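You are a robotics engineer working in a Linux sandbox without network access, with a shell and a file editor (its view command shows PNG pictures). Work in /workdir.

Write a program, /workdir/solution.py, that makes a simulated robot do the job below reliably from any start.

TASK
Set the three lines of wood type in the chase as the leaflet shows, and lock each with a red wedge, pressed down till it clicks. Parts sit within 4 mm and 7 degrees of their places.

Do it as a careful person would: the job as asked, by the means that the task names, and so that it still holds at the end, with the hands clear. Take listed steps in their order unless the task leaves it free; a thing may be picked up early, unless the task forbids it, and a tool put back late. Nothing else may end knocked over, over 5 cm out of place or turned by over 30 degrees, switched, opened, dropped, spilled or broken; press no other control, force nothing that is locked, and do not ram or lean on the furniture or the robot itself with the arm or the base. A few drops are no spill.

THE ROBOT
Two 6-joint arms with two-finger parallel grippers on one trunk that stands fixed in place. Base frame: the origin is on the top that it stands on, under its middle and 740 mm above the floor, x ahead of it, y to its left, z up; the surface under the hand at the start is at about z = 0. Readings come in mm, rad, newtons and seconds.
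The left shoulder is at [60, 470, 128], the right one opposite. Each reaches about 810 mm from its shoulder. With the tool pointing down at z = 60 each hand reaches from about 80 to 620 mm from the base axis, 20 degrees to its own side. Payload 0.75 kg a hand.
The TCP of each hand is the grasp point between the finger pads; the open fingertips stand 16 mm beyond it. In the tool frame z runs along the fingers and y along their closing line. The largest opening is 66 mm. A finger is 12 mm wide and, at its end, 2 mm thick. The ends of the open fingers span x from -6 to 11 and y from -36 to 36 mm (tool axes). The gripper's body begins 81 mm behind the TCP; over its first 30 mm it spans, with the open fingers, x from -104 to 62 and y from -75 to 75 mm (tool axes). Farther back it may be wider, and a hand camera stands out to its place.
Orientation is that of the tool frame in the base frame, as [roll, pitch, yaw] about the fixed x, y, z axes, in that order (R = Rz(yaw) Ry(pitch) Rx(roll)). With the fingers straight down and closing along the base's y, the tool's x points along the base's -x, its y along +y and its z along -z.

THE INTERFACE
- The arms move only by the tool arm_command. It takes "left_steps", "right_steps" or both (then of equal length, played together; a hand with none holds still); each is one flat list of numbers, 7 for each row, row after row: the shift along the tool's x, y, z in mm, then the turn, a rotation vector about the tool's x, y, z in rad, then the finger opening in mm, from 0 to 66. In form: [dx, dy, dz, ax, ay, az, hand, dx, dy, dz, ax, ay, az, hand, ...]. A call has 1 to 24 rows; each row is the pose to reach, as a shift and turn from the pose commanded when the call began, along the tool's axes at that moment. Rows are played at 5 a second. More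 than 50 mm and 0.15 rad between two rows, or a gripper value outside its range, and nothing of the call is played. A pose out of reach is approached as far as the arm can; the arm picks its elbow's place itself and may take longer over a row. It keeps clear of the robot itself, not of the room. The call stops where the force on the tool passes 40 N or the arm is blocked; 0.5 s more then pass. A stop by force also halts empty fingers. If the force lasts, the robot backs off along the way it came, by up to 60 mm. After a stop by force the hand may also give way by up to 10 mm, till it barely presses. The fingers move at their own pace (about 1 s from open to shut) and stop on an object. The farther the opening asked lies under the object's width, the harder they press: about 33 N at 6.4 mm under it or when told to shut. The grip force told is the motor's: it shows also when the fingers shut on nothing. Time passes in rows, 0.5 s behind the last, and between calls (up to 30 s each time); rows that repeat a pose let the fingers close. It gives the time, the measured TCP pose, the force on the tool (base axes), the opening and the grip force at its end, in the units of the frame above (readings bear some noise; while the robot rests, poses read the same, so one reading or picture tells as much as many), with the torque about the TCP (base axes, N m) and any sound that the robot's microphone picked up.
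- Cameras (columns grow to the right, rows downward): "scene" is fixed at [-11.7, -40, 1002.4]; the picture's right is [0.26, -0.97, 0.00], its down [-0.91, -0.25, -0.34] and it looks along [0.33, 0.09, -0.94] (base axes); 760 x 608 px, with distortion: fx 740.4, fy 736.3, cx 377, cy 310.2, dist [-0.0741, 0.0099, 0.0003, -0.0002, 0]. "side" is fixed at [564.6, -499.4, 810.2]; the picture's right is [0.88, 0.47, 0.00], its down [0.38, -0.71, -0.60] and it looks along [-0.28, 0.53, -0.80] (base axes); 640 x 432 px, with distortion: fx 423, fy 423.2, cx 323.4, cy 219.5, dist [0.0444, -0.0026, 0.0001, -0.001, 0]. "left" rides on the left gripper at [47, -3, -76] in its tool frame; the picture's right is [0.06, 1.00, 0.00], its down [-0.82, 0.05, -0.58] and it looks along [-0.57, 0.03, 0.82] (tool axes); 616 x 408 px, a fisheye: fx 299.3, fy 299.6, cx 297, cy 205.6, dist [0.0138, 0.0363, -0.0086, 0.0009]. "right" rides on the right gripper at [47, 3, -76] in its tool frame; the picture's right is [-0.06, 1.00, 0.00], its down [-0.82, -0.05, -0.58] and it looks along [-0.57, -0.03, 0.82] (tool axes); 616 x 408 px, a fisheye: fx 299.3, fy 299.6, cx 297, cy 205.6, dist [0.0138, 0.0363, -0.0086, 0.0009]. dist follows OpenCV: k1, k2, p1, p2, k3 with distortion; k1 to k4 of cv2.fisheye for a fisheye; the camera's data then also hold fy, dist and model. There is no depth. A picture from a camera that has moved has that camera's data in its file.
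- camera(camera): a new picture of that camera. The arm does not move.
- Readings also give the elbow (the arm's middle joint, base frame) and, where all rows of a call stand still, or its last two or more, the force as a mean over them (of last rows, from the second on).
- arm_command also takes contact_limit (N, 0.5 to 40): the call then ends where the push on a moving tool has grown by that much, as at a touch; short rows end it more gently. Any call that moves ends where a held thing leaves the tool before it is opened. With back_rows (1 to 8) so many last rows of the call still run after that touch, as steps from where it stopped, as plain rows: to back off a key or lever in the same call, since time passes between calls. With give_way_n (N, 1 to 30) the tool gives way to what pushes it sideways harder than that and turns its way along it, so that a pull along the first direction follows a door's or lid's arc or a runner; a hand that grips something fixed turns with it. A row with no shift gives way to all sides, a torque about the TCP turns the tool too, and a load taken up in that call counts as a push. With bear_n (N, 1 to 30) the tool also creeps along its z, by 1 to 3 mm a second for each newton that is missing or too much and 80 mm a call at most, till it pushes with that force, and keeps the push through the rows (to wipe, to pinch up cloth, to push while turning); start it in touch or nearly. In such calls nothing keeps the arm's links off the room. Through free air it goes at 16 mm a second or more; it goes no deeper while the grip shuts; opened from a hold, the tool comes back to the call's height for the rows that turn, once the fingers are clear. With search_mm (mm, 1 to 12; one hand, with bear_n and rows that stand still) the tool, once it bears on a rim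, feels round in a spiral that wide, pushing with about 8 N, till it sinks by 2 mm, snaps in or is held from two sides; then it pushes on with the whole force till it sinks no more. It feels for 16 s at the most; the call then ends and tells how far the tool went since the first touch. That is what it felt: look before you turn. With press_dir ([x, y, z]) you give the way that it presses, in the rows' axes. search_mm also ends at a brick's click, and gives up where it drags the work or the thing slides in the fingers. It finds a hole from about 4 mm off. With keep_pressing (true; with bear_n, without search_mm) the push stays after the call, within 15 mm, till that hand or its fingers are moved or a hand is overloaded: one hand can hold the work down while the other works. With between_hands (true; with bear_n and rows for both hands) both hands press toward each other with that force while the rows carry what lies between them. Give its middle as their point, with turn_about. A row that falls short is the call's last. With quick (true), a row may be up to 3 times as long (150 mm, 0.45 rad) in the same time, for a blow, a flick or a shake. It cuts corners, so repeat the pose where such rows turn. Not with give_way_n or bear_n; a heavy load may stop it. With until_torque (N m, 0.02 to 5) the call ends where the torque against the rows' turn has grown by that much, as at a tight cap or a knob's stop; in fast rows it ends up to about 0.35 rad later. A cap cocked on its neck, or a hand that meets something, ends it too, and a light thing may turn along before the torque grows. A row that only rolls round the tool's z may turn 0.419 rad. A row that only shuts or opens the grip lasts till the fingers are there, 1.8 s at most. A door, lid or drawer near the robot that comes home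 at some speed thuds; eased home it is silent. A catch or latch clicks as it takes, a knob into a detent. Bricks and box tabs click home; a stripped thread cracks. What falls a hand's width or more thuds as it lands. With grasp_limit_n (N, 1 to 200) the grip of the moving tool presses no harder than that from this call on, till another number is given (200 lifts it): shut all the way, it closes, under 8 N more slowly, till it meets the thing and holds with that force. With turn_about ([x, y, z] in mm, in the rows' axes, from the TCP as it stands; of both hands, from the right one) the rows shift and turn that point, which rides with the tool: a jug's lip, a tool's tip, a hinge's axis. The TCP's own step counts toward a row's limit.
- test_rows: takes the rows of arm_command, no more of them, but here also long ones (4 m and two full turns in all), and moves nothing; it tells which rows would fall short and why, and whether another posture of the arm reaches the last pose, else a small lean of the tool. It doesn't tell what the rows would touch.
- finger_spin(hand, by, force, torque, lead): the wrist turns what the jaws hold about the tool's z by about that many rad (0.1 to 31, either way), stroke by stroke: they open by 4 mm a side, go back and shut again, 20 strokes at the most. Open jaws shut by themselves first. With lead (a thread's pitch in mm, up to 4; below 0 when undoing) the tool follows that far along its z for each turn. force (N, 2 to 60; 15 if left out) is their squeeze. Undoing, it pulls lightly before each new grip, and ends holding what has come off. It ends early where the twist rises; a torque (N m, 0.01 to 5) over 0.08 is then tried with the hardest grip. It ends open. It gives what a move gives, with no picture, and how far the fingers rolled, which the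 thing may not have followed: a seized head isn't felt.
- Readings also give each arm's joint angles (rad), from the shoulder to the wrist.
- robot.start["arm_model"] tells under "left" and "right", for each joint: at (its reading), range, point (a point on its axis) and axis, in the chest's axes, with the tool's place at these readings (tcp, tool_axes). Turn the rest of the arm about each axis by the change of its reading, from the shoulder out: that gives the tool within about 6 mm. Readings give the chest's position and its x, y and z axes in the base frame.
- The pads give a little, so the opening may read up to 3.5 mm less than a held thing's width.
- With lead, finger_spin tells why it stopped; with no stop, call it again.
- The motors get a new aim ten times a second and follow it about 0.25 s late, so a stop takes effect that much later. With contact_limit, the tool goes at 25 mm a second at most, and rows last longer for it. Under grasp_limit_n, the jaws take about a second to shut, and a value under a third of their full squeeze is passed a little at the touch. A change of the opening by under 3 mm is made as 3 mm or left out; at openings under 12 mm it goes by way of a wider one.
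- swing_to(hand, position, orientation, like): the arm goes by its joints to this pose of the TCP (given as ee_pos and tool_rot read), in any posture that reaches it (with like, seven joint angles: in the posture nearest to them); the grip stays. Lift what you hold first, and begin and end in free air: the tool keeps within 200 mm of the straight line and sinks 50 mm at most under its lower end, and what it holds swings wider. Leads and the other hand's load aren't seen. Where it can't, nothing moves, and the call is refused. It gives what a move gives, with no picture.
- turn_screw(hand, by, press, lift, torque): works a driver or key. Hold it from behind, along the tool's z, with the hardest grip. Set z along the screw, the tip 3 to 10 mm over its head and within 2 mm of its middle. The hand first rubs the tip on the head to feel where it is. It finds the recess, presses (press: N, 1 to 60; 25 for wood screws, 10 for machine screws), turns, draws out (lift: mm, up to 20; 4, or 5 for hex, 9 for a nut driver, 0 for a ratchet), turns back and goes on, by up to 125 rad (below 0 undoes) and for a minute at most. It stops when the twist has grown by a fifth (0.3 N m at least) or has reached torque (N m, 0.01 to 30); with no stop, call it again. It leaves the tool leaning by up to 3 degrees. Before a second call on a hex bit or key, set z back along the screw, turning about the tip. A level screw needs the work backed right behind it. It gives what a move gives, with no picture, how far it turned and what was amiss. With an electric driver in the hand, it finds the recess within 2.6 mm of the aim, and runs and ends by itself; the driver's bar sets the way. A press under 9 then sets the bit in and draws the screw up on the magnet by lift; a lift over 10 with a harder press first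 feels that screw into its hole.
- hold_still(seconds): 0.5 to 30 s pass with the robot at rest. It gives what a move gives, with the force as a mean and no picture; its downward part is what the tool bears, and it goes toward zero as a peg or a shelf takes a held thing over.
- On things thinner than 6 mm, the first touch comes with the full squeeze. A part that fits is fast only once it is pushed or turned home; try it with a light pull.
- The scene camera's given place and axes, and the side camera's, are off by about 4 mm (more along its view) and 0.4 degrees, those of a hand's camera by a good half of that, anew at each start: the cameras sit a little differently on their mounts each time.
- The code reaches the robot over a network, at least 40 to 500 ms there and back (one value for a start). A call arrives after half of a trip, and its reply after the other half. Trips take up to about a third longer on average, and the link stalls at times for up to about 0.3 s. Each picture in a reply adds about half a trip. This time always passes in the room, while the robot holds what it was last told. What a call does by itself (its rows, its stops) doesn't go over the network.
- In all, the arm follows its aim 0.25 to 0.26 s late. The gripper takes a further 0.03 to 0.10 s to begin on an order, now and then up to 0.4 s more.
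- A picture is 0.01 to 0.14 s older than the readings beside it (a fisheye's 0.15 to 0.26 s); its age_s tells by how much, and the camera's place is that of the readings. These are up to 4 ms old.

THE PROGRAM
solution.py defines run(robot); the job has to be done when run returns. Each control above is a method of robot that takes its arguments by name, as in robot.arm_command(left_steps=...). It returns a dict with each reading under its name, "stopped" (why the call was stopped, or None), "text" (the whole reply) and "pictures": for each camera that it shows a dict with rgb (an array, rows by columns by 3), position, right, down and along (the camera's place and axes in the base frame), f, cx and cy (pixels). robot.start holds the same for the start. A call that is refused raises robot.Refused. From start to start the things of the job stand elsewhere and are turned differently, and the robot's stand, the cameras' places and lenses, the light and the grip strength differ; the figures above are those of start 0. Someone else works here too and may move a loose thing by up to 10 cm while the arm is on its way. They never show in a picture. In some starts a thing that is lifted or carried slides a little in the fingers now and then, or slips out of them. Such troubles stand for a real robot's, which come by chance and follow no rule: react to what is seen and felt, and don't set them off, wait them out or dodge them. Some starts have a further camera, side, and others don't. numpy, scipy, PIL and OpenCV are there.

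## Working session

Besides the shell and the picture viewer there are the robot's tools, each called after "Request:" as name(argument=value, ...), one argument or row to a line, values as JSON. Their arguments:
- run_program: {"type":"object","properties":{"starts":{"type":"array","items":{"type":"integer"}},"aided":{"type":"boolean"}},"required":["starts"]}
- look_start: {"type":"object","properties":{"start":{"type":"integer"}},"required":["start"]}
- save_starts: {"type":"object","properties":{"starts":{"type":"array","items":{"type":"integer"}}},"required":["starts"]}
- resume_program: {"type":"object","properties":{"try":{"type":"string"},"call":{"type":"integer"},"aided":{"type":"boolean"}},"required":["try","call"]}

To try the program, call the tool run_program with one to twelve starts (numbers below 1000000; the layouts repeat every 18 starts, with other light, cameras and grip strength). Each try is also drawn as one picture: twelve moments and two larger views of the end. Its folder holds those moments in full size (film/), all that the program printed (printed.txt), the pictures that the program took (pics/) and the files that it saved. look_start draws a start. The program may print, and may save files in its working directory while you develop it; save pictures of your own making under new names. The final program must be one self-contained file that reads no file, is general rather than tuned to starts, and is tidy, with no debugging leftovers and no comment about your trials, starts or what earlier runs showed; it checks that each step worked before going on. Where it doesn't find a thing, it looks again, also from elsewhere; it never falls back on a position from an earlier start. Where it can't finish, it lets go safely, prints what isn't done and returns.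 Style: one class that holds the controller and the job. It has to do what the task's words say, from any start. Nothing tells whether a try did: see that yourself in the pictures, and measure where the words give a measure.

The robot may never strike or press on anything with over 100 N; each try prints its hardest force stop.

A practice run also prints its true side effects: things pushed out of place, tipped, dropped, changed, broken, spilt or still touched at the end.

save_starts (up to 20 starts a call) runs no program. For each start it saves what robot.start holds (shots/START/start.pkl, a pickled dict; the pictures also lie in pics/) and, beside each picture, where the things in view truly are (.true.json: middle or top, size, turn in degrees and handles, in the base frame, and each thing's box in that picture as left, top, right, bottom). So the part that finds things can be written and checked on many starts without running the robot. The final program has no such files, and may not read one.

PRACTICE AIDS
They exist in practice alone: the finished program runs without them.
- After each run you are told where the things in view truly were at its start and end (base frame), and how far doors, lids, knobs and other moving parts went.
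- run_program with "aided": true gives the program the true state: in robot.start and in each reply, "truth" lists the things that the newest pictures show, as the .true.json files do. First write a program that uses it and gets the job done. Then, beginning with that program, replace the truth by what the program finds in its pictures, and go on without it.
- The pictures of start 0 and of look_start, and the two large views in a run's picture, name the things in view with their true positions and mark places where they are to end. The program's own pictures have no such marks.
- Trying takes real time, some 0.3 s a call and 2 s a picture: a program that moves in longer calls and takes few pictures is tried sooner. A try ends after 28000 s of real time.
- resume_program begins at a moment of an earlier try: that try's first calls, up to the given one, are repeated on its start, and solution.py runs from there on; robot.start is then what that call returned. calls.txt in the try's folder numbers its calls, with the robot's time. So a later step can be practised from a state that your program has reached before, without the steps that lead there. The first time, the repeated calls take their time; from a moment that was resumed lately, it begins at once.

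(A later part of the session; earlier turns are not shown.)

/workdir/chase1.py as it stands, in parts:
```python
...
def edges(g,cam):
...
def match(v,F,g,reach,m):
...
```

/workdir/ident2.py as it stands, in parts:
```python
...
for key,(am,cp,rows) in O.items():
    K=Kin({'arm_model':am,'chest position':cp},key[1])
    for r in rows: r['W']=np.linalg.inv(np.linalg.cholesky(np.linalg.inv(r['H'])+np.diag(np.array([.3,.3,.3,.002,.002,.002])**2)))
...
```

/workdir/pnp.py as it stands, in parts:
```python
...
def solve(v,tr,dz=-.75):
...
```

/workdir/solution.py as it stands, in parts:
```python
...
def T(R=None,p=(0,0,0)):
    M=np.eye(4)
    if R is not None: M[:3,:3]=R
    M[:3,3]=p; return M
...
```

```bash
cd /workdir; mkdir -p parts; cat > parts/a_head.py <<'E'
"""Sets three lines of wood type in a chase and locks each line with a wedge.

One Kalman filter holds the errors of the arms and cameras and the pose of every part. Each picture
updates it from the letter faces, the chase's edges, the wedges' outlines and the fingertips.
Lengths are in mm, angles in rad, and poses are 4 x 4 matrices.
"""
import itertools
from types import SimpleNamespace as Record

import cv2
import numpy as np
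from numpy.linalg import inv, norm
from scipy.linalg import block_diag
from scipy.ndimage import gaussian_filter1d
from scipy.optimize import least_squares
from scipy.spatial.transform import Rotation

X, Y, Z = 0, 1, 2
EYE = np.eye(4)

# The leaflet: each line from the closed end of its channel to the red end.
LINES = (("T", "E", "A", "R", "leaf"), ("flower", "G", "L", "U", "E"), ("C", "R", "E", "A", "T", "E"))
GLYPHS = ("T", "E", "A", "R", "G", "L", "U", "C", "F", "P", "leaf", "flower")
FACE = 10.75                    # height of a block's printing face over its middle
WEDGE = (15.8, 29.5, 20.6)
WEDGE_TIP, WEDGE_TAPER = 8.1, 6.5

# The chase. Its x axis points from the red end to the closed end.
PITCH, HALF_WIDTH, HALF_LENGTH, FLOOR, WALL, RED_FROM = 49.22, 15.65, 74.45, 3.95, 13.8, -58.8
OUTER, OUTER_TOP, CHAMFER = (86.4, 76.55), 11.5, (2.0, 3.1)
BOARD = 6.0                     # thickness of the boards that the parts lie on
SKYLINE = 30.0                  # height of the tallest part
LEAFLET_FOOT, LEAFLET_SLOPE, LEAFLET_HALF = 500.0, 0.72, 330.0

# The robot.
UPPER_ARM, FOREARM, HAND = 305.94, 300.0, 200.0
JOINT_LOW = np.array([-2.6, -1.45, 0.33, -2.7, 0.35, -2.8])
JOINT_HIGH = np.array([2.6, 1.33, 2.75, 2.7, 2.1, 2.8])
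TIP, PAD, WIDE = 16.0, 3.0, 66.0
TIP_CORNERS = np.array([[-2.0, 0, TIP], [8.0, 0, TIP]])
BODY_LOW, BODY_HIGH = np.array([-104.0, -75, -160]), np.array([62.0, 75, -81])
BODY_CORNERS = np.array(list(itertools.product(*zip(BODY_LOW, BODY_HIGH)))
                        + list(itertools.product((-45, 45), (-45, 45), (-240,))))

# Colour contrasts on which edges are looked for.
BRIGHT_FLOOR, OUTSIDE, RED_FLOOR, RED_PART, NOT_FINGER = range(5)


# ---------------------------------------------------------------------------------------- geometry

def pose(turn, place):
    result = np.eye(4)
    result[:3, :3], result[:3, 3] = turn, place
    return result


def shift(x, y, z):
    return pose(EYE[:3, :3], (x, y, z))


def spin(axis, angle):
    i, j = (axis + 1) % 3, (axis + 2) % 3
    result = np.eye(4)
    result[i, i] = result[j, j] = np.cos(angle)
    result[j, i], result[i, j] = np.sin(angle), -np.sin(angle)
    return result


def flat(x, y, z, yaw):
    return shift(x, y, z) @ spin(Z, yaw)


def nudge(twist):
    """The pose for a shift and a rotation vector."""
    return pose(cv2.Rodrigues(np.array(twist[3:], float))[0], twist[:3])


def twist_of(frame):
    return np.r_[frame[:3, 3], Rotation.from_matrix(frame[:3, :3]).as_rotvec()]


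def apply(frame, points):
    return np.asarray(points, float) @ frame[:3, :3].T + frame[:3, 3]


def adjoint(frame):
    result = np.zeros((6, 6))
    result[:3, :3] = result[3:, 3:] = frame[:3, :3]
    result[:3, 3:] = np.cross(frame[:3, 3], frame[:3, :3].T).T
    return result


def unit(vectors):
    return vectors / (norm(vectors, axis=-1, keepdims=True) + 1e-12)


def raised(frame, height):
    return shift(0, 0, height) @ frame


def heading(frame):
    """The yaw of a part, taken from its y axis, which stays level when the part is rolled over."""
    return np.arctan2(-frame[X, Y], frame[Y, Y])


def size_of(kind):
    return np.array(WEDGE if kind == "wedge" else (22.0 if len(kind) == 1 else 44.0, 30.0, 23.0))


def corners_of(kind):
    if kind != "wedge":
        return np.array(list(itertools.product((-0.5, 0.5), repeat=3))) * size_of(kind)
    thick, long, high = np.array(WEDGE) / 2
    profile = ((thick, high), (thick, WEDGE_TAPER - high), (WEDGE_TIP / 2, -high))
    return np.array([(side * x, y, z) for side in (-1, 1) for y in (-long, long) for x, z in profile])


def underside(kind, frame):
    return apply(frame, corners_of(kind))[:, Z].min()


def resting(kind, frame, level):
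    """The pose moved up or down till the part stands on that level."""
    return raised(frame, level - underside(kind, frame))


# ---------------------------------------------------------------------------------------- the arms

def forward(q):
    """The tool's pose from the shoulder."""
    wrist = spin(Z, q[0]) @ spin(Y, q[1]) @ shift(0, 0, UPPER_ARM) @ spin(Y, q[2]) @ shift(0, 0, FOREARM)
    return wrist @ spin(Z, q[3]) @ spin(Y, q[4]) @ spin(Z, q[5]) @ shift(0, 0, HAND)


def inverse(tool, least_bend=0.0):
    """The joint angles for a pose; one that is too far is approached with the elbow at least_bend."""
    x, y, z = tool[:3, 3] - HAND * tool[:3, Z]
    cosine = (x * x + y * y + z * z - UPPER_ARM ** 2 - FOREARM ** 2) / (2 * UPPER_ARM * FOREARM)
    bend = max(np.arccos(np.clip(cosine, -1, 1)), least_bend)
    swing = np.arctan2(y, x)
    lift = np.arctan2(np.hypot(x, y), z) - np.arctan2(FOREARM * np.sin(bend), UPPER_ARM + FOREARM * np.cos(bend))
    rest = (spin(Z, swing) @ spin(Y, lift + bend)).T @ tool
    return np.array([swing, lift, bend, np.arctan2(rest[1, 2], rest[0, 2]),
                     np.arccos(np.clip(rest[2, 2], -1, 1)), np.arctan2(rest[2, 1], -rest[2, 0])])


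def levers(q):
    """How far the upper arm, the forearm and the hand each stand out sideways, in metres."""
    return np.array([UPPER_ARM * np.sin(q[1]), FOREARM * np.sin(q[1] + q[2]),
                     HAND * np.sin(q[1] + q[2] + q[4]) * np.cos(q[3])]) / 1000


def joint_errors(q):
    """The matrix that maps 6 offsets, 6 gains and 3 sags under gravity to the joints' true errors."""
    sag = np.zeros((6, 3))
    sag[[4, 2, 1], [0, 1, 2]] = np.cumsum(levers(q)[::-1] * (2.9, 15.7, 26.5))
    return np.c_[np.eye(6), np.diag(q - (0, 0.6, 1.1, 0, 1.4, 0)), sag]


def friction(q):
    """Middle and half width of the band in which a joint's command lies without moving the joint."""
    load = levers(q) @ (1, 0.45, 0) - 0.3
    return (np.array([0, -7.5 - 60 * load, 0, 0, 0, 0]) / 1000,
            np.array([3, max(19 + 27 * load, 8), 7, 3, 4, 4]) / 1000)


def hand_depth(points, opening):
    """How deep points in the tool frame lie in the fingers or the gripper's body; below 0 outside."""
    x, y, back = points[:, X], abs(points[:, Y]) - opening / 2, TIP - points[:, Z]
    finger = np.min([back, 100 - back, y, 1.8 + 0.45 * back - y, x + 2 + 0.37 * back, 8 + 0.2 * back - x], axis=0)
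    return np.maximum(finger, np.minimum(points - BODY_LOW, BODY_HIGH - points).min(axis=1))


def room_depth(tool):
    """How far the gripper's body reaches into the table, the leaflet, the mast or what lies at the sides."""
    x, y, z = apply(tool, BODY_CORNERS).T
    table = np.where(abs(y) > 450, 45, BOARD + 6) - z
    leaflet = np.minimum((x - LEAFLET_FOOT - LEAFLET_SLOPE * z) * 0.8, LEAFLET_HALF - abs(y))
    mast = apply(inv(tool), [(0, 0, height) for height in range(0, 420, 30)])
    beside_mast = norm(mast - np.clip(mast, BODY_LOW - (0, 0, 80), BODY_HIGH + (0, 0, 40)), axis=1)
    return max(table.max(), leaflet.max(), 60 - beside_mast.min())


# ---------------------------------------------------------------------------------------- pictures

def make_view(picture):
    image = np.asarray(picture["rgb"], np.float32)
    focal, centre = np.array([picture["f"], picture.get("fy", picture["f"])]), (picture["cx"], picture["cy"])
    axes = Rotation.from_matrix(np.array([picture["right"], picture["down"], picture["along"]]).T)
    view = Record(image=image, grey=image @ np.float32([0.7, 0.3, 0]), focal=focal, centre=np.array(centre),
                  dist=np.array(picture.get("dist", np.zeros(5)), float), fisheye=picture.get("model") == "fisheye",
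                  stated=pose(axes.as_matrix(), picture["position"]), blind=np.zeros(image.shape[:2], np.uint8))
    if view.fisheye:
        rows, columns = np.indices(view.blind.shape)
        view.blind[np.hypot(columns - centre[0], rows - centre[1]) > 1.1 * focal[0]] = 1
    return view


def project(view, frame, points):
    """The pixels of points that are given in a frame whose pose is seen from the camera."""
    points, k = apply(frame, points), view.dist
    if view.fisheye:
        radius = np.hypot(points[..., 0], points[..., 1]) + 1e-9
        angle = np.minimum(np.arctan2(radius, points[..., 2]), 1.5)
        bent = angle * np.polyval([k[3], k[2], k[1], k[0], 1], angle ** 2)
        return points[..., :2] * (bent / radius)[..., None] * view.focal + view.centre
    x, y = points[..., 0] / points[..., 2], points[..., 1] / points[..., 2]
    square = x * x + y * y
    gain = np.polyval([k[4], k[1], k[0], 1], square)
    return np.stack([x * gain + 2 * k[2] * x * y + k[3] * (square + 2 * x * x),
                     y * gain + k[2] * (square + 2 * y * y) + 2 * k[3] * x * y], -1) * view.focal + view.centre


def unproject(view, camera, pixels, height):
    """The points at that height which the pixels show."""
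    lens = np.array([[view.focal[0], 0, view.centre[0]], [0, view.focal[1], view.centre[1]], [0, 0, 1]])
    undistort = cv2.fisheye.undistortPoints if view.fisheye else cv2.undistortPoints
    rays = undistort(np.array(pixels, float).reshape(-1, 1, 2), lens, view.dist)[:, 0]
    rays = np.c_[rays, np.ones(len(rays))] @ camera[:3, :3].T
    return camera[:3, 3] + rays * ((height - camera[Z, 3]) / np.minimum(rays[:, Z], -1e-3))[:, None]


def sample(image, pixels):
    grid = pixels.reshape(len(pixels), -1, 2).astype(np.float32)
    values = cv2.remap(image, grid, None, cv2.INTER_LINEAR, borderMode=cv2.BORDER_REPLICATE)
    return values.reshape(pixels.shape[:-1] + image.shape[2:])


def is_blind(view, pixels):
    grid = pixels.reshape(len(pixels), -1, 2).astype(np.float32)
    return cv2.remap(view.blind, grid, None, cv2.INTER_NEAREST, borderValue=1).reshape(pixels.shape[:-1]) > 0


def raster(width, height, density):
    """Points of a rectangle in the xy plane, row by row, as in a picture taken from above."""
    x, y = np.meshgrid((np.arange(round(width * density)) + 0.5) / density - width / 2,
                       height / 2 - (np.arange(round(height * density)) + 0.5) / density)
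    return np.stack([x, y, 0 * x], -1)


def pixels_per_mm(view, frame):
    pixels = project(view, frame, [(0, 0, 0), (1, 0, 0), (0, 1, 0)])
    return np.sqrt(abs(np.linalg.det(pixels[1:] - pixels[0])))


def contrasts(colours):
    red, green, blue = np.moveaxis(colours, -1, 0)
    total = red + green + blue
    return np.stack([0.3 * green + 0.7 * blue, 1.8 * green - 0.8 * red, red - green,
                     200 * (red - 2 * green + blue) / (total + 20), 40 * np.log(total + 30)])


def find_edges(view, frame, edges, reach):
    """Looks across each model edge for a rise in its contrast. Gives which were found, where, and normals."""
    points, along, rising, contrast = edges[:, :3], edges[:, 3:6], edges[:, 6:9], edges[:, 9].astype(int)
    pixels = project(view, frame, points)
    tangents = unit(project(view, frame, points + along) - pixels)
    normals = tangents[:, ::-1] * (1, -1)
    normals *= np.sign(((project(view, frame, points + rising) - pixels) * normals).sum(1))[:, None]
    steps = np.arange(-reach - 2, reach + 2.1, 0.5)
    across = pixels[:, None] + steps[:, None] * normals[:, None]
    strips = across[:, None] + np.arange(-2, 3)[:, None, None] * tangents[:, None, None]
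    rows = np.arange(len(edges))
    profiles = contrasts(sample(view.image, strips).mean(1))[contrast, rows]
    slopes = 2 * gaussian_filter1d(profiles, 1.5, axis=1, order=1)
    best = slopes[:, 4:-4].argmax(1) + 4
    before, peak, after = (slopes[rows, best + step] for step in (-1, 0, 1))
    offsets = steps[best] + 0.25 * (before - after) / np.minimum(before - 2 * peak + after, -1e-6)
    found = (peak >= before) & (peak >= after) & (peak > 2.5)
    found &= (contrast == NOT_FINGER) | ~is_blind(view, across).any(1)
    return found, pixels + offsets[:, None] * normals, normals


def edge_rows(start, end, count, rising, contrast):
    start, end = np.array(start, float), np.array(end, float)
    return [np.r_[start + (end - start) * share, unit(end - start), rising, contrast]
            for share in (np.arange(count) + 0.5) / count]


def chase_edges(eye):
    """The chase's edges that show from a point in its frame."""
    def rim(axis, at, side, top):
        profile = ((at, FLOOR), (at, top - CHAMFER[1]), (at + side * CHAMFER[0], top))
        return min(profile, key=lambda p: side * (p[0] - eye[axis]) / (eye[Z] - p[1]))

    rows = []
    for line, side in itertools.product((-1, 0, 1), (-1, 1)):
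        middle = line * PITCH
        y, z = rim(Y, middle + side * HALF_WIDTH, side, OUTER_TOP if line == side else WALL)
        rows += edge_rows((-55, y, z), (68, y, z), 20, (0, -side, 0), BRIGHT_FLOOR)
        x, z = rim(X, side * HALF_LENGTH, side, OUTER_TOP)
        rows += edge_rows((x, middle - 10, z), (x, middle + 10, z), 6, (-side, 0, 0),
                          BRIGHT_FLOOR if side > 0 else RED_FLOOR)
        rows += edge_rows((RED_FROM, middle, FLOOR), (RED_FROM, middle + side * 10, FLOOR), 3, (1, 0, 0), BRIGHT_FLOOR)
    for side in (-1, 1):
        x, y = side * np.array(OUTER)
        z = 0 if side * eye[Y] > OUTER[Y] else OUTER_TOP
        rows += edge_rows((-82, y, z), (82, y, z), 21, (0, side, 0), OUTSIDE)
        z = 0 if side * eye[X] > OUTER[X] else OUTER_TOP
        rows += edge_rows((x, -72, z), (x, 72, z), 21, (side, 0, 0), OUTSIDE)
    return np.array(rows)


def finger_edges(opening):
    rows = []
    for side in (-1, 1):
        def at(x, y, z):
            return x, side * (opening / 2 + y), z
        rows += edge_rows(at(-0.5, -0.05, TIP), at(6.5, -0.05, TIP), 4, (0, -side, 0), NOT_FINGER)
        rows += edge_rows(at(-2.7, 0.17, 13.8), at(-15.09, 3.63, -20), 8, (0, -side, 0), NOT_FINGER)
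        rows += edge_rows(at(8.2, 2.33, 14.8), at(11.9, 10.7, -4), 8, (1, 0, 0), NOT_FINGER)
    return np.array(rows)


def mask_fingers(view, tool, opening):
    outline = np.array([(8, 0, TIP), (8, 1.8, TIP), (18, 24.5, -35), (20, 140, -35), (-90, 140, -70),
                        (-90, 14, -70), (-33, 8.5, -70), (-2, 0, TIP), (8, 0, TIP)]) + (0, opening / 2, 0)
    outline = np.concatenate([np.linspace(a, b, 8) for a, b in zip(outline, outline[1:])])
    mask = np.zeros_like(view.blind)
    for side in (-1, 1):
        cv2.fillPoly(mask, [project(view, tool, outline * (1, side, 1)).round().astype(np.int32)], 1)
    view.blind |= cv2.dilate(mask, np.ones((5, 5), np.uint8))


def silhouette(view, frame, corners):
    """The corners that bound a convex part in the picture, in turn, and their pixels."""
    pixels = project(view, frame, corners)
    order = cv2.convexHull(pixels.astype(np.float32), returnPoints=False)[:, 0]
    return corners[order], pixels[order]


def wedge_edges(view, frame):
    corners, pixels = silhouette(view, frame, corners_of("wedge"))
    rows = []
    for i in range(len(corners)):
        start, end = corners[i - 1], corners[i]
        length = norm(pixels[i] - pixels[i - 1])
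        if length > 8:
            trim = (end - start) * 2 / length
            rows += edge_rows(start + trim, end - trim, int(length / 6), -unit(start + end), RED_PART)
    return np.array(rows).reshape(-1, 10)


def red_outlines(view):
    """The outlines of the red patches in a picture, without the pixels next to the fingers or the border."""
    colours = cv2.GaussianBlur(view.image, (0, 0), 0.7)
    red, green, blue = np.moveaxis(colours, -1, 0)
    core = (red > 1.9 * green) & (red > 45) & (green - blue < 0.15 * red)
    mask = ((contrasts(colours)[RED_PART] > 32) & (view.blind == 0)).astype(np.uint8)
    mask = cv2.morphologyEx(mask, cv2.MORPH_OPEN, np.ones((3, 3), np.uint8))
    near_blind = cv2.dilate(view.blind, np.ones((5, 5), np.uint8), borderValue=1) > 0
    outlines = []
    for contour in cv2.findContours(mask, cv2.RETR_EXTERNAL, cv2.CHAIN_APPROX_NONE)[0]:
        inside = cv2.drawContours(np.zeros_like(mask), [contour], 0, 1, -1) > 0
        pixels = contour[:, 0]
        free = ~near_blind[pixels[:, 1], pixels[:, 0]]
        if inside.sum() > 60 and core[inside].mean() > 0.4 and free.mean() > 0.8:
            outlines.append(Record(pixels=pixels[free][::2].astype(float), area=inside.sum(),
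                                   middle=np.argwhere(inside).mean(0)[::-1]))
    return outlines


def outline_misfit(view, frame, pixels):
    """How far each pixel lies outside the silhouette of a wedge."""
    hull = silhouette(view, frame, corners_of("wedge"))[1]
    normals = unit(hull - np.roll(hull, 1, 0))[:, ::-1] * (1, -1)
    return ((pixels[:, None] - hull) * normals).sum(2).max(1) + 0.5


def fit_wedge(sightings, middle, yaw):
    """Tries each way that a wedge can rest against its outlines. Gives misfit and pose, the best first."""
    def misfit(values, rest):
        frame = flat(*values[:4]) @ rest
        slips = values[4:].reshape(-1, 2)
        parts = [outline_misfit(view, inv(camera) @ frame, pixels + slip)
                 for (view, camera, pixels), slip in zip(sightings, slips)]
        return np.concatenate(parts + [slips.ravel(), [(values[2] - BOARD / 2) / 2]])

    fits = []
    for turn, roll in ((0, 0), (0, 1), (2, 1), (0, 2), (1, 0), (1, 1), (3, 1)):
        rest = resting("wedge", spin(Y, roll * np.pi / 2), 0)
        start = np.r_[middle[:2], BOARD / 2, yaw + turn * np.pi / 2, np.zeros(2 * len(sightings))]
        fit = least_squares(misfit, start, args=(rest,), loss="soft_l1", x_scale="jac", max_nfev=10)
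        fits.append((fit.cost / len(fit.fun), flat(*fit.x[:4]) @ rest))
    return sorted(fits, key=lambda fit: fit[0])


def draw_glyph(kind, density=8):
    """The raised face of a block, seen from above and so mirrored, as 1 on 0."""
    def arc(x, y, rx, ry, start, end):
        angles = np.radians(np.linspace(start, end, 24))
        return list(zip(x + rx * np.cos(angles), y + ry * np.sin(angles)))

    def fill(points, value=1):
        pixels = np.array(points) * (density, -density) + np.array(image.shape[::-1]) / 2 - 0.5
        cv2.fillPoly(image, [(pixels * 16).round().astype(np.int32)], value, 8, 4)

    def stroke(points, width, value=1):
        points = np.array(points, float)
        side = unit(np.gradient(points, axis=0))[:, ::-1] * (width / 2, -width / 2)
        fill(np.r_[points + side, (points - side)[::-1]], value)

    image = np.zeros((30 * density, int(size_of(kind)[X]) * density), np.uint8)
    stem, bar = [(6, -12), (6, 12)], [(-5.5, 0), (8, 0)]
    head, foot = [(-8, 10), (8, 10)], [(-8, -10), (8, -10)]
    bowl = [(8, 10)] + arc(-0.5, 4.5, 5.5, 5.5, 90, 270) + [(8, -1)]
    letters = {"T": [head, [(0, -12), (0, 12)]], "E": [stem, head, bar, foot], "F": [stem, head, bar],
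               "L": [stem, foot], "P": [stem, bowl], "R": [stem, bowl, [(-0.5, -1), (-6, -12)]],
               "A": [[(-6, -12), (-0.5, 12)], [(6, -12), (0.5, 12)], [(-4, -4.5), (4, -4.5)]],
               "U": [[(-6, 12)] + arc(0, -4, 6, 6, 180, 360) + [(6, 12)]], "C": [arc(0, 0, 6, 10, 145, -145)],
               "G": [arc(0, 0, 6, 10, 145, -175), [(-8, -1.5), (0, -1.5)]]}
    if kind == "leaf":
        share = np.linspace(0, 0.999, 40)
        rim = np.c_[33 * share - 19.3, 10.2 * np.sin(np.pi * share ** 1.15) ** 0.72]
        fill(np.r_[rim, rim[::-1] * (1, -1)])
        stroke([(13, 0), (19, 0)], 2)
        stroke([(-13.5, 0), (10.5, 0)], 1, 0)
    elif kind == "flower":
        for x in (-10, 10):
            for angle in np.arange(6) * np.pi / 3:
                fill(arc(x + 5.6 * np.sin(angle), 5.6 * np.cos(angle), 3.3, 3.3, 0, 360))
            fill(arc(x, 0, 5, 5, 0, 360))
            fill(arc(x, 0, 2.4, 2.4, 0, 360), 0)
    else:
        for points in letters[kind]:
            stroke(points, 4.2)
    return image.astype(np.float32)


def glyph_template(kind, density, blur):
    return cv2.resize(cv2.GaussianBlur(FACES[kind], (0, 0), 8 * blur), None, fx=density / 8, fy=density / 8,
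                      interpolation=cv2.INTER_AREA)


FACES = {kind: draw_glyph(kind) for kind in GLYPHS}
COARSE_FACES = {kind: -glyph_template(kind, 1, 0.7)[1:-1, 1:-1] for kind in GLYPHS}


def search_glyphs(view, face, kinds, reach, angles):
    """Matches the faces of these kinds round a pose. Gives score, kind and pose of each, the best first."""
    span = int(max(size_of(kind)[X] for kind in kinds))
    grid = raster(span - 2 + 2 * reach, 28 + 2 * reach, 1)
    best = {kind: (-1.0, kind, face) for kind in kinds}
    for angle in angles:
        turned = face @ spin(Z, angle)
        patch = np.log(sample(view.grey, project(view, turned, grid)) + 8)
        for kind in kinds:
            trim = (span - int(size_of(kind)[X])) // 2
            scores = cv2.matchTemplate(patch[:, trim:patch.shape[1] - trim], COARSE_FACES[kind], cv2.TM_CCOEFF_NORMED)
            _, score, _, (column, row) = cv2.minMaxLoc(scores)
            if score > best[kind][0]:
                best[kind] = score, kind, turned @ shift(column - reach, reach - row, 0)
    return sorted(best.values(), key=lambda match: -match[0])


def align_glyph(view, face, kind):
    """Warps a face onto the picture. Gives the score, four marks on it, their pixels and their weights."""
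    width = size_of(kind)[X]
    grid = raster(width, 30, 2)
    used = (abs(grid[..., X]) < width / 2 - 1.2) & (abs(grid[..., Y]) < 13.8)
    scale = pixels_per_mm(view, face)
    template = glyph_template(kind, 2, np.hypot(1 / scale, 0.3))
    dy, dx = np.gradient(template, -0.5, 0.5)
    dxx, dyy = np.gradient(dx, 0.5, axis=1)[used], np.gradient(dy, -0.5, axis=0)[used]
    grid, ink, dx, dy = grid[used], template[used], dx[used], dy[used]
    x, y = grid[:, X], grid[:, Y]
    warps = np.c_[dx, dx * x, dx * y, dy, dy * x, dy * y]
    lighting = np.c_[ink, 0 * x + 1, x, y, ink * x, ink * y, dxx, dyy]
    basis = np.c_[warps, lighting]
    solver = inv(basis.T @ basis + np.diag(np.r_[0, 20, 20, 0, 20, 20, np.zeros(8)])) @ basis.T
    warped = face.copy()
    for _ in range(7):
        seen = sample(view.grey, project(view, warped, grid))
        weights = solver @ seen
        step = np.clip(weights[:6] / max(-weights[6], 1), *np.outer((-1, 1), (1.5, 0.08, 0.08) * 2)).reshape(2, 3)
        warped[:, [3, X, Y]] += warped[:, :2] @ step
    stretch = np.linalg.svd((inv(face) @ warped)[:2, :2], compute_uv=False)
    score = -np.corrcoef(seen, ink)[0, 1] if abs(stretch - 1).max() < 0.22 and seen.std() > 1 else 0.0
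    marks = np.array([(8.0, 0, 0), (-8, 0, 0), (0, 8, 0), (0, -8, 0)])
    pixels = project(view, warped, marks)
    to_plane = inv(np.c_[pixels[0] - pixels[1], pixels[2] - pixels[3]] / 16)
    to_warp = np.einsum("im,ak->aimk", np.linalg.pinv(np.c_[np.ones(4), marks[:, :2]]), to_plane).reshape(6, 8)
    noise = np.std(seen - basis @ weights) / max(-weights[6], 1) * np.hypot(5, 6 / scale) + 0.05
    spread = noise ** 2 * (solver @ solver.T)[:6, :6] + np.diag(np.square((0.05, 0.008, 0.006, 0.05, 0.006, 0.008)))
    return Record(score=score, points=marks + (0, 0, FACE), pixels=pixels,
                  weights=inv(np.linalg.cholesky(spread)) @ to_warp)


def dark_spots(view, plane, width):
    """Places in a plane where something dark lies on wood."""
    grid = raster(width, width, 0.5)
    pixels = project(view, plane, grid)
    colours = sample(view.image, pixels)
    ground = cv2.morphologyEx(colours, cv2.MORPH_CLOSE, np.ones((11, 11), np.uint8))
    wood = (colours[..., 0] > 1.05 * colours[..., 1]) & (colours[..., 0] > 1.25 * colours[..., 2])
    dark = (colours[..., 0] < 0.65 * ground[..., 0]) & ~is_blind(view, pixels)
    ink, around = (cv2.GaussianBlur(mask.astype(np.float32), (0, 0), 3) for mask in (dark, wood & ~dark))
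    peaks = (ink == cv2.dilate(ink, np.ones((7, 7), np.uint8))) & (ink > 0.18) & (around > 0.06)
    return grid[peaks][np.argsort(-ink[peaks])]


def search_chase(view, plane, reach, angles):
    """Matches the chase's pattern of red and brown round a pose. Gives the score and the pose."""
    x, y, _ = np.moveaxis(raster(168, 148, 0.25), -1, 0)
    channel = abs((y + PITCH / 2) % PITCH - PITCH / 2) < HALF_WIDTH
    inside = (abs(x) < HALF_LENGTH) & (abs(y) < PITCH + HALF_WIDTH)
    pattern = cv2.GaussianBlur(np.float32(inside * np.where(channel, x < RED_FROM, 0.45)), (0, 0), 0.7)
    red, green, blue = np.moveaxis(cv2.GaussianBlur(view.image, (0, 0), 1.5), -1, 0)
    redness = (red - green) / (red + green + blue + 30) * (view.blind == 0)
    grid, best = raster(168 + 2 * reach, 148 + 2 * reach, 0.25), (-1.0, plane)
    for angle in angles:
        turned = plane @ spin(Z, angle)
        scores = cv2.matchTemplate(sample(redness, project(view, turned, grid)), pattern, cv2.TM_CCOEFF_NORMED)
        _, score, _, (column, row) = cv2.minMaxLoc(scores)
        if score > best[0]:
            best = score, turned @ shift(4 * column - reach, reach - 4 * row, 0)
    return best

E
python3 - <<'E'
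import sys; sys.path.insert(0,'/workdir/parts')
from a_head import *
import pickle,json,time
q=np.array([.3,.5,1.,.2,1.3,-.7]); print(inverse(forward(q))-q)
for s in range(18):
    S=pickle.load(open(f'/workdir/shots/{s}/start.pkl','rb')); v=make_view(S['pictures']['scene'])
    ch=[t for t in json.load(open(f'/workdir/shots/{s}/pics/000_scene.true.json'))['things'] if 'chase' in t['name']][0]
    t=time.time(); sc,F=search_chase(v,inv(v.stated)@shift(300,0,8),160,np.radians(np.arange(0,360,5))); F=v.stated@F
    print(s,'%.2f'%sc,(F[:2,3]-ch['centre'][:2]).round(),round((np.degrees(heading(F))-ch['yaw']+180)%360-180),'%.2f'%(time.time()-t))
E
```

```text
[ 5.55111512e-17 -1.66533454e-16  2.22044605e-16 -8.32667268e-17
 -2.22044605e-16  1.11022302e-16]
0 0.93 [-4.  0.] 1 0.05
1 0.92 [-1.  2.] -2 0.04
2 0.93 [-10.   3.] 1 0.04
3 0.91 [9. 9.] 1 0.04
4 0.74 [10.  7.] 1 0.04
5 0.94 [-1. -2.] -1 0.04
6 0.86 [7. 0.] 1 0.04
7 0.88 [ 0. -4.] 2 0.04
8 0.93 [ -1. -17.] 1 0.04
9 0.91 [-5. -6.] -2 0.04
10 0.96 [ 4. -3.] 1 0.04
11 0.88 [-2. -8.] 0 0.04
12 0.94 [ 1. -7.] 0 0.04
13 0.93 [-4.  4.] 1 0.04
14 0.78 [ 1. -6.] 0 0.04
15 0.86 [-7. -3.] -3 0.04
16 0.84 [2. 2.] -2 0.04
17 0.93 [5. 4.] -1 0.04
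```

```bash
cd /workdir; cat > parts/b_class.py <<'E'

class Typesetter:
    """The controller and the job. A step that fails raises RuntimeError and is then planned anew."""

    SLACK = np.array([0.7, 0.7, 0.7, 0.004, 0.004, 0.004])      # what an arm's error model leaves over
    LOOSE = np.array([1.0, 1.0, 0.0, 0.0, 0.0, 0.02])           # a part sliding on its support
    IN_HAND = np.array([1.5, 0.3, 1.5, 0.015, 0.05, 0.015])
    SQUEEZE = 22.0

    def __init__(self, robot):
        self.robot = robot
        self.state, self.cov = np.zeros(0), np.zeros((0, 0))
        self.parts, self.lost_at, self.spots, self.chase = [], [], [], None
        self.fixed_cameras = {
            name: self.add_body(make_view(picture).stated, (4, 4, 6, 0.008, 0.008, 0.008))
            for name, picture in robot.start["pictures"].items() if name in ("scene", "side")}
        self.arms = [self.add_arm("right", -1), self.add_arm("left", 1)]
        self.slots = self.lay_out_slots()

    @staticmethod
    def lay_out_slots():
        letters, wedges = [], []
        for number, line in enumerate(LINES):
            end, before, y = HALF_LENGTH, None, PITCH * (1 - number)
            for kind in line + ("wedge",):
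                width, _, height = size_of(kind)
                x = (end - HALF_LENGTH) / 2 if kind == "wedge" else end - width / 2
                before = Record(kind=kind, line=number + 1, before=before, part=None, done=False,
                                frame=shift(x, y, FLOOR + height / 2))
                (wedges if kind == "wedge" else letters).append(before)
                end -= width
        return letters + wedges

    # ------------------------------------------------------------------------------------ the filter

    def add_body(self, base, sigma, parent=None, **more):
        """Adds a frame whose pose on its parent is base, but for errors that the filter estimates."""
        index = len(self.state) + np.arange(len(sigma))
        self.state = np.r_[self.state, np.zeros(len(sigma))]
        self.cov = block_diag(self.cov, np.diag(np.square(sigma)))
        return Record(base=base, index=index, parent=parent, **more)

    def add_arm(self, name, side):
        start = self.robot.start
        shoulder = shift(*np.add(start["chest position"], start["arm_model"][name]["point"][1]))
        read = self.read_pose(start, name)
        q = inverse(inv(shoulder) @ read)
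        stand = self.add_body(shoulder, (4, 4, 4, 0.004, 0.004, 0.004))
        links = self.add_body(None, [0.03] * 3 + [0.05] * 3 + [0.01] * 6 + [0.004] * 3, stand, q=q)
        flange = self.add_body(EYE, (1, 1, 1, 0.02, 0.02, 0.02), links)
        tool = self.add_body(EYE, self.SLACK, flange)
        camera = self.add_body(inv(read) @ make_view(start["pictures"][name]).stated,
                               (1.5, 1.5, 2.2, 0.005, 0.005, 0.005), tool)
        return Record(name=name, side=side, stand=stand, links=links, tool=tool, camera=camera, aim=q, held=None,
                      opening=WIDE, width=start[name + "_gripper_width"], parked=False, finger_looks=0)

    def add_part(self, kind, frame):
        part = self.add_body(frame, (8, 8, 3, 0.004, 0.004, 0.1), kind=kind, seen=1, missed=0, sighted=True,
                             tracked=kind != "wedge", levelled=False, outlines=[])
        self.parts.append(part)
        return part

    def forget(self, part):
        self.parts = [other for other in self.parts if other is not part]
        if part.seen > 1:
            self.lost_at.append(self.place(part)[:3, 3])
        for slot in self.slots:
            if slot.part is part:
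                slot.part, slot.done = None, False

    def restart(self, body, parent, frame, sigma):
        """Gives a body a new parent and a fresh estimate; frame is its pose in the room."""
        body.parent, body.base = parent, inv(self.place(parent)) @ frame
        self.state[body.index] = self.cov[body.index] = self.cov[:, body.index] = 0
        self.cov[body.index, body.index] = np.square(sigma)

    def loosen(self, body, sigma):
        """Widens a body's uncertainty; sigma is taken along the axes that the body has when upright."""
        turn = self.place(body)[:3, :3].T @ spin(Z, heading(self.place(body)))[:3, :3]
        spread = block_diag(turn, turn) * sigma
        self.cov[np.ix_(body.index, body.index)] += spread @ spread.T

    @staticmethod
    def on_parent(body, errors):
        if body.base is None:
            return forward(body.q + joint_errors(body.q) @ errors)
        return body.base @ nudge(errors)

    def place(self, body, state=None):
        if body is None:
            return EYE
        state = self.state if state is None else state
        return self.place(body.parent, state) @ self.on_parent(body, state[body.index])

    def between(self, origin, body, state=None):
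        return inv(self.place(origin, state)) @ self.place(body, state)

    def sensitivity(self, body, state, known):
        """How a body moves in the room with each of the estimated errors."""
        if body is None:
            return np.zeros((6, len(state)))
        if id(body) not in known:
            errors = state[body.index]
            back = inv(self.on_parent(body, errors))
            moves = np.array([back @ self.on_parent(body, errors + step) for step in 1e-6 * np.eye(len(errors))])
            own = 1e6 * moves[:, [0, 1, 2, 2, 0, 1], [3, 3, 3, 1, 2, 0]].T
            known[id(body)] = self.sensitivity(body.parent, state, known).copy()
            known[id(body)][:, body.index] += adjoint(self.place(body, state)) @ own
        return known[id(body)]

    def motion(self, camera, body, state, known):
        """How a body moves before a camera, along its own axes, with each of the estimated errors."""
        return adjoint(inv(self.place(body, state))) @ (self.sensitivity(body, state, known)
                                                        - self.sensitivity(camera, state, known))

    def evidence(self, view, frame, sight):
        """What a sight tells of its body's pose: an information matrix and its pull on that pose."""
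        def seen_at(moved):
            return sight.weights @ (project(view, moved, sight.points) - sight.pixels).ravel()

        misfit = seen_at(frame)
        slopes = np.array([seen_at(frame @ nudge(step)) - misfit for step in 1e-5 * np.eye(6)]) * 1e5
        trusted = slopes / (1 + (misfit / sight.outlier) ** 2)
        information = trusted @ slopes.T
        limit = inv(np.eye(6) + information * np.square((0.08, 0.08, 0.2, 0.002, 0.002, 0.001)))
        return limit @ information, -limit @ trusted @ misfit

    def fuse(self, view, camera, sights, state):
        """An iterated Kalman update, begun at state. A part that is far from where it was is taken as moved."""
        for _ in range(3):
            known, prior = {}, self.cov.copy()
            information, pull = np.zeros_like(prior), np.zeros(len(state))
            for sight in sights:
                motion = self.motion(camera, sight.body, state, known)
                own, own_pull = self.evidence(view, self.between(camera, sight.body, state), sight)
                own_pull += own @ motion @ (state - self.state)
                spread = own + own @ motion @ self.cov @ motion.T @ own + 1e-6 * np.eye(6)
                if hasattr(sight.body, "kind") and own_pull @ np.linalg.solve(spread, own_pull) > 40:
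                    moved = (4, 4, 0, 0, 0, 0.05) if sight.body is self.chase else (5, 5, 3, 0.1, 0.1, 0.1)
                    prior[sight.body.index, sight.body.index] += np.square(moved)
                information += motion.T @ own @ motion
                pull += motion.T @ own_pull
            cov = np.linalg.solve(np.eye(len(state)) + prior @ information, prior)
            state = self.state + cov @ pull
        return state, (cov + cov.T) / 2

    def settle_levels(self):
        """A part whose height is known well enough stands either on the table or on a board."""
        for part in self.parts:
            if part.parent is None and part.tracked and not part.levelled:
                frame = self.place(part)
                row = np.zeros(len(self.state))
                row[part.index[:3]] = part.base[Z, :3]
                bottom, variance = underside(part.kind, frame), row @ self.cov @ row
                error = self.level_under(part.kind, frame) - bottom
                if variance < 1.1 ** 2 and abs(error) < 1.8:
                    gain = self.cov @ row / (variance + 0.3 ** 2)
                    self.state, self.cov = self.state + gain * error, self.cov - np.outer(gain, row @ self.cov)
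                    part.levelled = True

    @staticmethod
    def level_under(kind, frame):
        return BOARD if underside(kind, frame) > BOARD / 2 else 0.0

    # ------------------------------------------------------------------------------------ seeing

    def hidden(self, camera, body, points, state):
        """Which points of a body lie behind other parts."""
        eye, ends = self.place(camera, state)[:3, 3], apply(self.place(body, state), points)
        result = np.zeros(len(points), bool)
        for part in self.parts:
            if part is not body:
                back = inv(self.place(part, state))
                start = apply(back, eye)
                rays, half = apply(back, ends) - start + 1e-9, size_of(part.kind) / 2 + (1, 1, 0)
                half[Z] -= 0 if part.kind == "wedge" else 1.2
                cuts = np.array([(-half - start) / rays, (half - start) / rays])
                enter, leave = cuts.min(0).max(1), cuts.max(0).min(1)
                result |= (enter < leave) & (enter < 1) & (leave > 0)
        return result

    def in_plain_view(self, view, camera, part, state):
        frame = self.between(camera, part, state)
        points = np.array(list(itertools.product((-1, 0, 1), (-1, 0, 1), (0,)))) * (size_of(part.kind) / 2 - 2)
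        if part.kind != "wedge":
            points[:, Z] = FACE
            if not self.faces_camera(view, frame @ shift(0, 0, FACE)):
                return False
        return (frame[Z, 3] > 0 and norm(frame[:3, 3]) < 330 and not is_blind(view, project(view, frame, points)).any()
                and not self.hidden(camera, part, points, state).any())

    @staticmethod
    def faces_camera(view, face):
        return -unit(face[:3, 3]) @ face[:3, Z] > 0.55 and pixels_per_mm(view, face) > 0.8

    def edge_sight(self, view, camera, body, edges, reach, state):
        if len(edges) < 4:
            return None
        found, pixels, normals = find_edges(view, self.between(camera, body, state), edges, reach)
        if body is not camera.parent:
            found &= ~self.hidden(camera, body, edges[:, :3], state)
        if found.sum() < 4:
            return None
        return Record(body=body, points=edges[found, :3], pixels=pixels[found], outlier=reach / 2,
                      weights=block_diag(*normals[found]) / 0.5)

    def glyph_sight(self, view, part, face, reach):
        """Finds a block's face near that pose before the camera."""
        angles = (-0.24, -0.12, 0, 0.12, 0.24) if reach > 4 else (0,)
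        score, _, face = search_glyphs(view, face, (part.kind,), reach, angles)[0]
        sight = align_glyph(view, face, part.kind) if score > 0.5 else None
        if sight is None or sight.score < 0.8:
            return None
        return Record(body=part, outlier=np.inf, **vars(sight))

    def agreement(self, view, camera, sight):
        """How many of a sight's edge points lie on the estimated edges."""
        if sight is None:
            return 0
        pixels = project(view, self.between(camera, sight.body), sight.points)
        return int((abs(sight.weights @ (pixels - sight.pixels).ravel()) < 2.5).sum())

    def observe(self, view, camera, arm=None, state=None):
        """Updates the filter with everything that a picture shows, looking ever nearer to the estimate."""
        bodies = self.parts + [self.chase]
        known, doubts = {}, {}
        for body in bodies:
            motion = self.motion(camera, body, self.state, known)
            sigma = np.sqrt(np.diag(motion @ self.cov @ motion.T))
            doubts[id(body)] = 3 * np.hypot(sigma[:3].max(), sigma[5] * (70 if body is self.chase else 10))
        state, cov, sights = self.state if state is None else state, self.cov, {}
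        for stage in range(4):
            for body in bodies:
                frame, doubt = self.between(camera, body, state), doubts[id(body)]
                reach = max(3, int(min(doubt * view.focal[0] / norm(frame[:3, 3]) + 4, 16) / 1.8 ** stage))
                if body is self.chase:
                    edges = chase_edges(inv(frame)[:3, 3])
                    near = arm is None or norm(frame[:3, 3]) < 300
                    sights[id(body)] = self.edge_sight(view, camera, body, edges, reach, state) if near else None
                elif not (arm and body.tracked and self.in_plain_view(view, camera, body, state)):
                    continue
                elif body.kind == "wedge":
                    edges = wedge_edges(view, frame)
                    if body.parent is self.chase:
                        edges = edges[apply(self.between(self.chase, body, state), edges[:, :3])[:, Z] > WALL + 1]
                    sights[id(body)] = self.edge_sight(view, camera, body, edges, reach, state)
                elif stage < 2 and not sights.get(id(body)):
                    sights[id(body)] = self.glyph_sight(view, body, frame @ shift(0, 0, FACE), int(min(doubt + 3, 18)))
            state, cov = self.fuse(view, camera, [sight for sight in sights.values() if sight], state)
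        self.state, self.cov = state, cov
        self.chase.sighted = self.agreement(view, camera, sights[id(self.chase)]) >= 25
        for part in self.parts:
            sight = sights.get(id(part))
            part.sighted = self.agreement(view, camera, sight) >= 8 if part.kind == "wedge" else sight is not None
            part.expected = arm is not None and self.in_plain_view(view, camera, part, state)

    def measure_fingers(self, view, arm):
        """The fingertips show how the camera sits on the hand."""
        state, edges = self.state, finger_edges(arm.width)
        for reach in (4, 3) if arm.finger_looks else (18, 9, 5, 3):
            sight = self.edge_sight(view, arm.camera, arm.tool, edges, reach, state)
            if sight is None:
                return
            state, cov = self.fuse(view, arm.camera, [sight], state)
        before, self.state = self.state, state
        if self.agreement(view, arm.camera, sight) >= 32:
            self.cov = cov
            arm.finger_looks += 1
        else:
            self.state = before

    def align_with_chase(self, view, camera, reach, angles):
        """Finds the chase round its expected pose, and gives an estimate that agrees with that, or None."""
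        score, frame = search_chase(view, self.between(camera, self.chase) @ shift(0, 0, 8), reach, angles)
        if score < 0.55:
            return None
        points = np.array([(60, 0, 0), (-60, 0, 0), (0, 60, 0), (0, -60, 0)])
        sight = Record(body=self.chase, points=points + (0, 0, 8), pixels=project(view, frame, points),
                       weights=np.eye(8) / 4, outlier=np.inf)
        return self.fuse(view, camera, [sight], self.state)[0]

    def look(self, arm, find_chase=False):
        """Takes a picture with a hand's camera and brings the map up to date."""
        view = make_view(self.robot.camera(camera=arm.name)["pictures"][arm.name])
        self.note_pose(arm, view.stated @ inv(arm.camera.base))
        if arm.finger_looks < 4 and not arm.held:
            self.measure_fingers(view, arm)
        mask_fingers(view, self.between(arm.camera, arm.tool), arm.width)
        guess = self.align_with_chase(view, arm.camera, 64, np.arange(-0.28, 0.3, 0.04)) if find_chase else None
        self.observe(view, arm.camera, arm, guess)
        if arm.calibrated:
            self.find_wedges(view, arm.camera)
            self.tally()
            self.find_blocks(view, arm.camera)
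            self.settle_levels()
        return view

    def tally(self):
        """Drops the loose parts that are no longer where they were."""
        for part in self.parts:
            if part.sighted:
                part.seen, part.missed = part.seen + 1, 0
            elif part.expected and part.parent is None:
                part.missed += 1
                if part.missed >= min(part.seen, 2):
                    self.forget(part)

    def is_occupied(self, point, margin):
        return any((abs(apply(inv(self.place(part)), point)) < size_of(part.kind) / 2 + margin).all()
                   for part in self.parts)

    def is_in_chase(self, point, margin=0):
        return (abs(apply(inv(self.place(self.chase)), point)[:2]) < np.add(OUTER, margin)).all()

    @staticmethod
    def is_in_work_area(point):
        return 60 < point[X] < (LEAFLET_FOOT + 25 if abs(point[Y]) < LEAFLET_HALF else 620) and abs(point[Y]) < 580

    def read_block(self, view, face):
        """Tells which face lies near that pose before the camera: its kind and pose, or None."""
        matches = search_glyphs(view, face, GLYPHS, 8, np.arange(36) * np.pi / 18)[:3]
        matches = [(align_glyph(view, face, kind).score, kind, face) for score, kind, face in matches if score > 0.6]
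        score, kind, face = max(matches, key=lambda match: match[0], default=(0, None, None))
        return (kind, face) if score > 0.84 else None

    def find_blocks(self, view, camera):
        eye, sights = self.place(camera), []
        plane = shift(eye[X, 3], eye[Y, 3], BOARD + size_of("E")[Z] / 2 + FACE - 1)
        for spot in apply(plane, dark_spots(view, inv(eye) @ plane, 2.8 * (eye[Z, 3] - plane[Z, 3]))):
            face = inv(eye) @ shift(*spot)
            if (not self.is_in_work_area(spot) or self.is_occupied(spot, 3) or self.is_in_chase(spot)
                    or not self.faces_camera(view, face)):
                continue
            match = self.read_block(view, face)
            if match is None or self.is_occupied((eye @ match[1])[:3, 3], 3):
                continue
            part = self.add_part(match[0], eye @ match[1] @ shift(0, 0, -FACE))
            sight = self.in_plain_view(view, camera, part, self.state) and self.glyph_sight(view, part, match[1], 2)
            if sight:
                sights.append(sight)
            else:
                self.forget(part)
        self.state, self.cov = self.fuse(view, camera, sights, self.state)

    def find_wedges(self, view, camera):
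        eye = self.place(camera)
        for outline in red_outlines(view):
            middle = unproject(view, eye, [outline.middle], BOARD + 8)[0]
            distance = norm(middle - eye[:3, 3])
            wedges = [part for part in self.parts if part.kind == "wedge"]
            if (not 380 < outline.area * (distance / view.focal[0]) ** 2 < 1400 or distance > 330
                    or not self.is_in_work_area(middle) or self.is_in_chase(middle)):
                continue
            pixels = [project(view, self.between(camera, wedge), (0, 0, 0)) for wedge in wedges]
            wedge = next((wedge for wedge, pixel in zip(wedges, pixels)
                          if norm(pixel - outline.middle) < 0.8 * np.sqrt(outline.area)), None)
            if wedge is None:
                rim = unproject(view, eye, outline.pixels, BOARD + 8)[:, :2]
                long_axis = np.linalg.svd(rim - rim.mean(0), full_matrices=False)[2][0]
                fits = fit_wedge([(view, eye, outline.pixels)], middle, np.arctan2(-long_axis[X], long_axis[Y]))
                if fits[0][0] > 1.5:
                    continue
                wedge = self.add_part("wedge", fits[0][1])
                wedge.seen = 0
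            wedge.sighted |= not wedge.tracked
            wedge.outlines = wedge.outlines[-3:] + [(view, eye, outline.pixels)]

    # ------------------------------------------------------------------------------------ moving

    @staticmethod
    def read_pose(reply, name):
        return pose(Rotation.from_euler("xyz", reply[name + "_tool_rot"]).as_matrix(), reply[name + "_ee_pos"])

    def note_pose(self, arm, read):
        """Takes over a read pose. The farther the arm has gone, the less its old slack tells."""
        q = inverse(inv(arm.stand.base) @ read)
        kept, index = np.exp(-norm(q - arm.links.q) / 0.4 - 0.02), arm.tool.index
        arm.links.q = q
        self.state[index] *= kept
        self.cov[index] *= kept
        self.cov[:, index] *= kept
        self.cov[index, index] += (1 - kept ** 2) * self.SLACK ** 2

    def solver(self, arm):
        """A function that gives the joint readings at which the tool truly has a pose."""
        before, after = inv(self.place(arm.stand)), inv(self.between(arm.links, arm.tool))
        errors = self.state[arm.links.index]

        def joints(tool, least_bend=0.2):
            q = inverse(before @ tool @ after, least_bend)
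            return q - joint_errors(q - errors[:6]) @ errors
        return joints

    def command(self, arm, rows, **options):
        reply = self.robot.arm_command(**{arm.name + "_steps": np.ravel(rows).tolist()}, **options)
        self.note_pose(arm, self.read_pose(reply, arm.name))
        arm.width, arm.parked = reply[arm.name + "_gripper_width"], False
        if reply["stopped"]:
            arm.aim = arm.links.q + friction(arm.links.q)[0]
        if arm.held and arm.width < self.SQUEEZE + 2:
            part, arm.held = arm.held, None
            self.forget(part)
            raise RuntimeError(f"the {part.kind} slipped out of the fingers")
        return reply

    def drive(self, arm, path, touching=False):
        """Plays a path of joint angles, with each joint's command ahead of it by that joint's friction."""
        last, aims = arm.links.q, [arm.aim]
        sag, band = friction(last)
        lead = np.clip((arm.aim - last - sag) / band, -1, 1)
        for q in path:
            sag, band = friction(q)
            lead, last = np.clip(lead + (q - last) / 0.0012, -1, 1), q
            aim = q + sag + lead * band
            step = twist_of(inv(forward(aims[-1])) @ forward(aim))
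            count = int(max(norm(step[:3]) / 45, norm(step[3:]) / 0.135, abs(aim - aims[-1]).max() / 0.2)) + 1
            aims += list(np.linspace(aims[-1], aim, count + 1)[1:])
        aims = aims[1:] + aims[-1:]
        for chunk in np.array_split(aims, (len(aims) + 23) // 24):
            back, arm.aim = inv(forward(arm.aim)), chunk[-1]
            reply = self.command(arm, [np.r_[twist_of(back @ forward(aim)), arm.opening] for aim in chunk])
            if reply["stopped"] or not touching and abs(arm.links.q - chunk[-1]).max() > 0.15:
                arm.aim = arm.links.q + friction(arm.links.q)[0]
                raise RuntimeError(f"the {arm.name} arm was held up: {reply['stopped']}")
        if not touching:
            arm.aim = arm.links.q + sag + lead * band

    def straight(self, arm, poses, step):
        """Joint angles along straight lines through these poses of the tool."""
        joints, path = self.solver(arm), []
        for start, end in zip(poses, poses[1:]):
            twist = twist_of(inv(start) @ end)
            count = int(max(norm(twist[:3]), 250 * norm(twist[3:])) / step) + 1
            path += [joints(start @ nudge(twist * (i + 1) / count)) for i in range(count)]
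        return path

    def move(self, arm, *goals, step=7, touching=False):
        self.drive(arm, self.straight(arm, (self.place(arm.tool),) + goals, step), touching)

    def tip_error(self, arm, goal):
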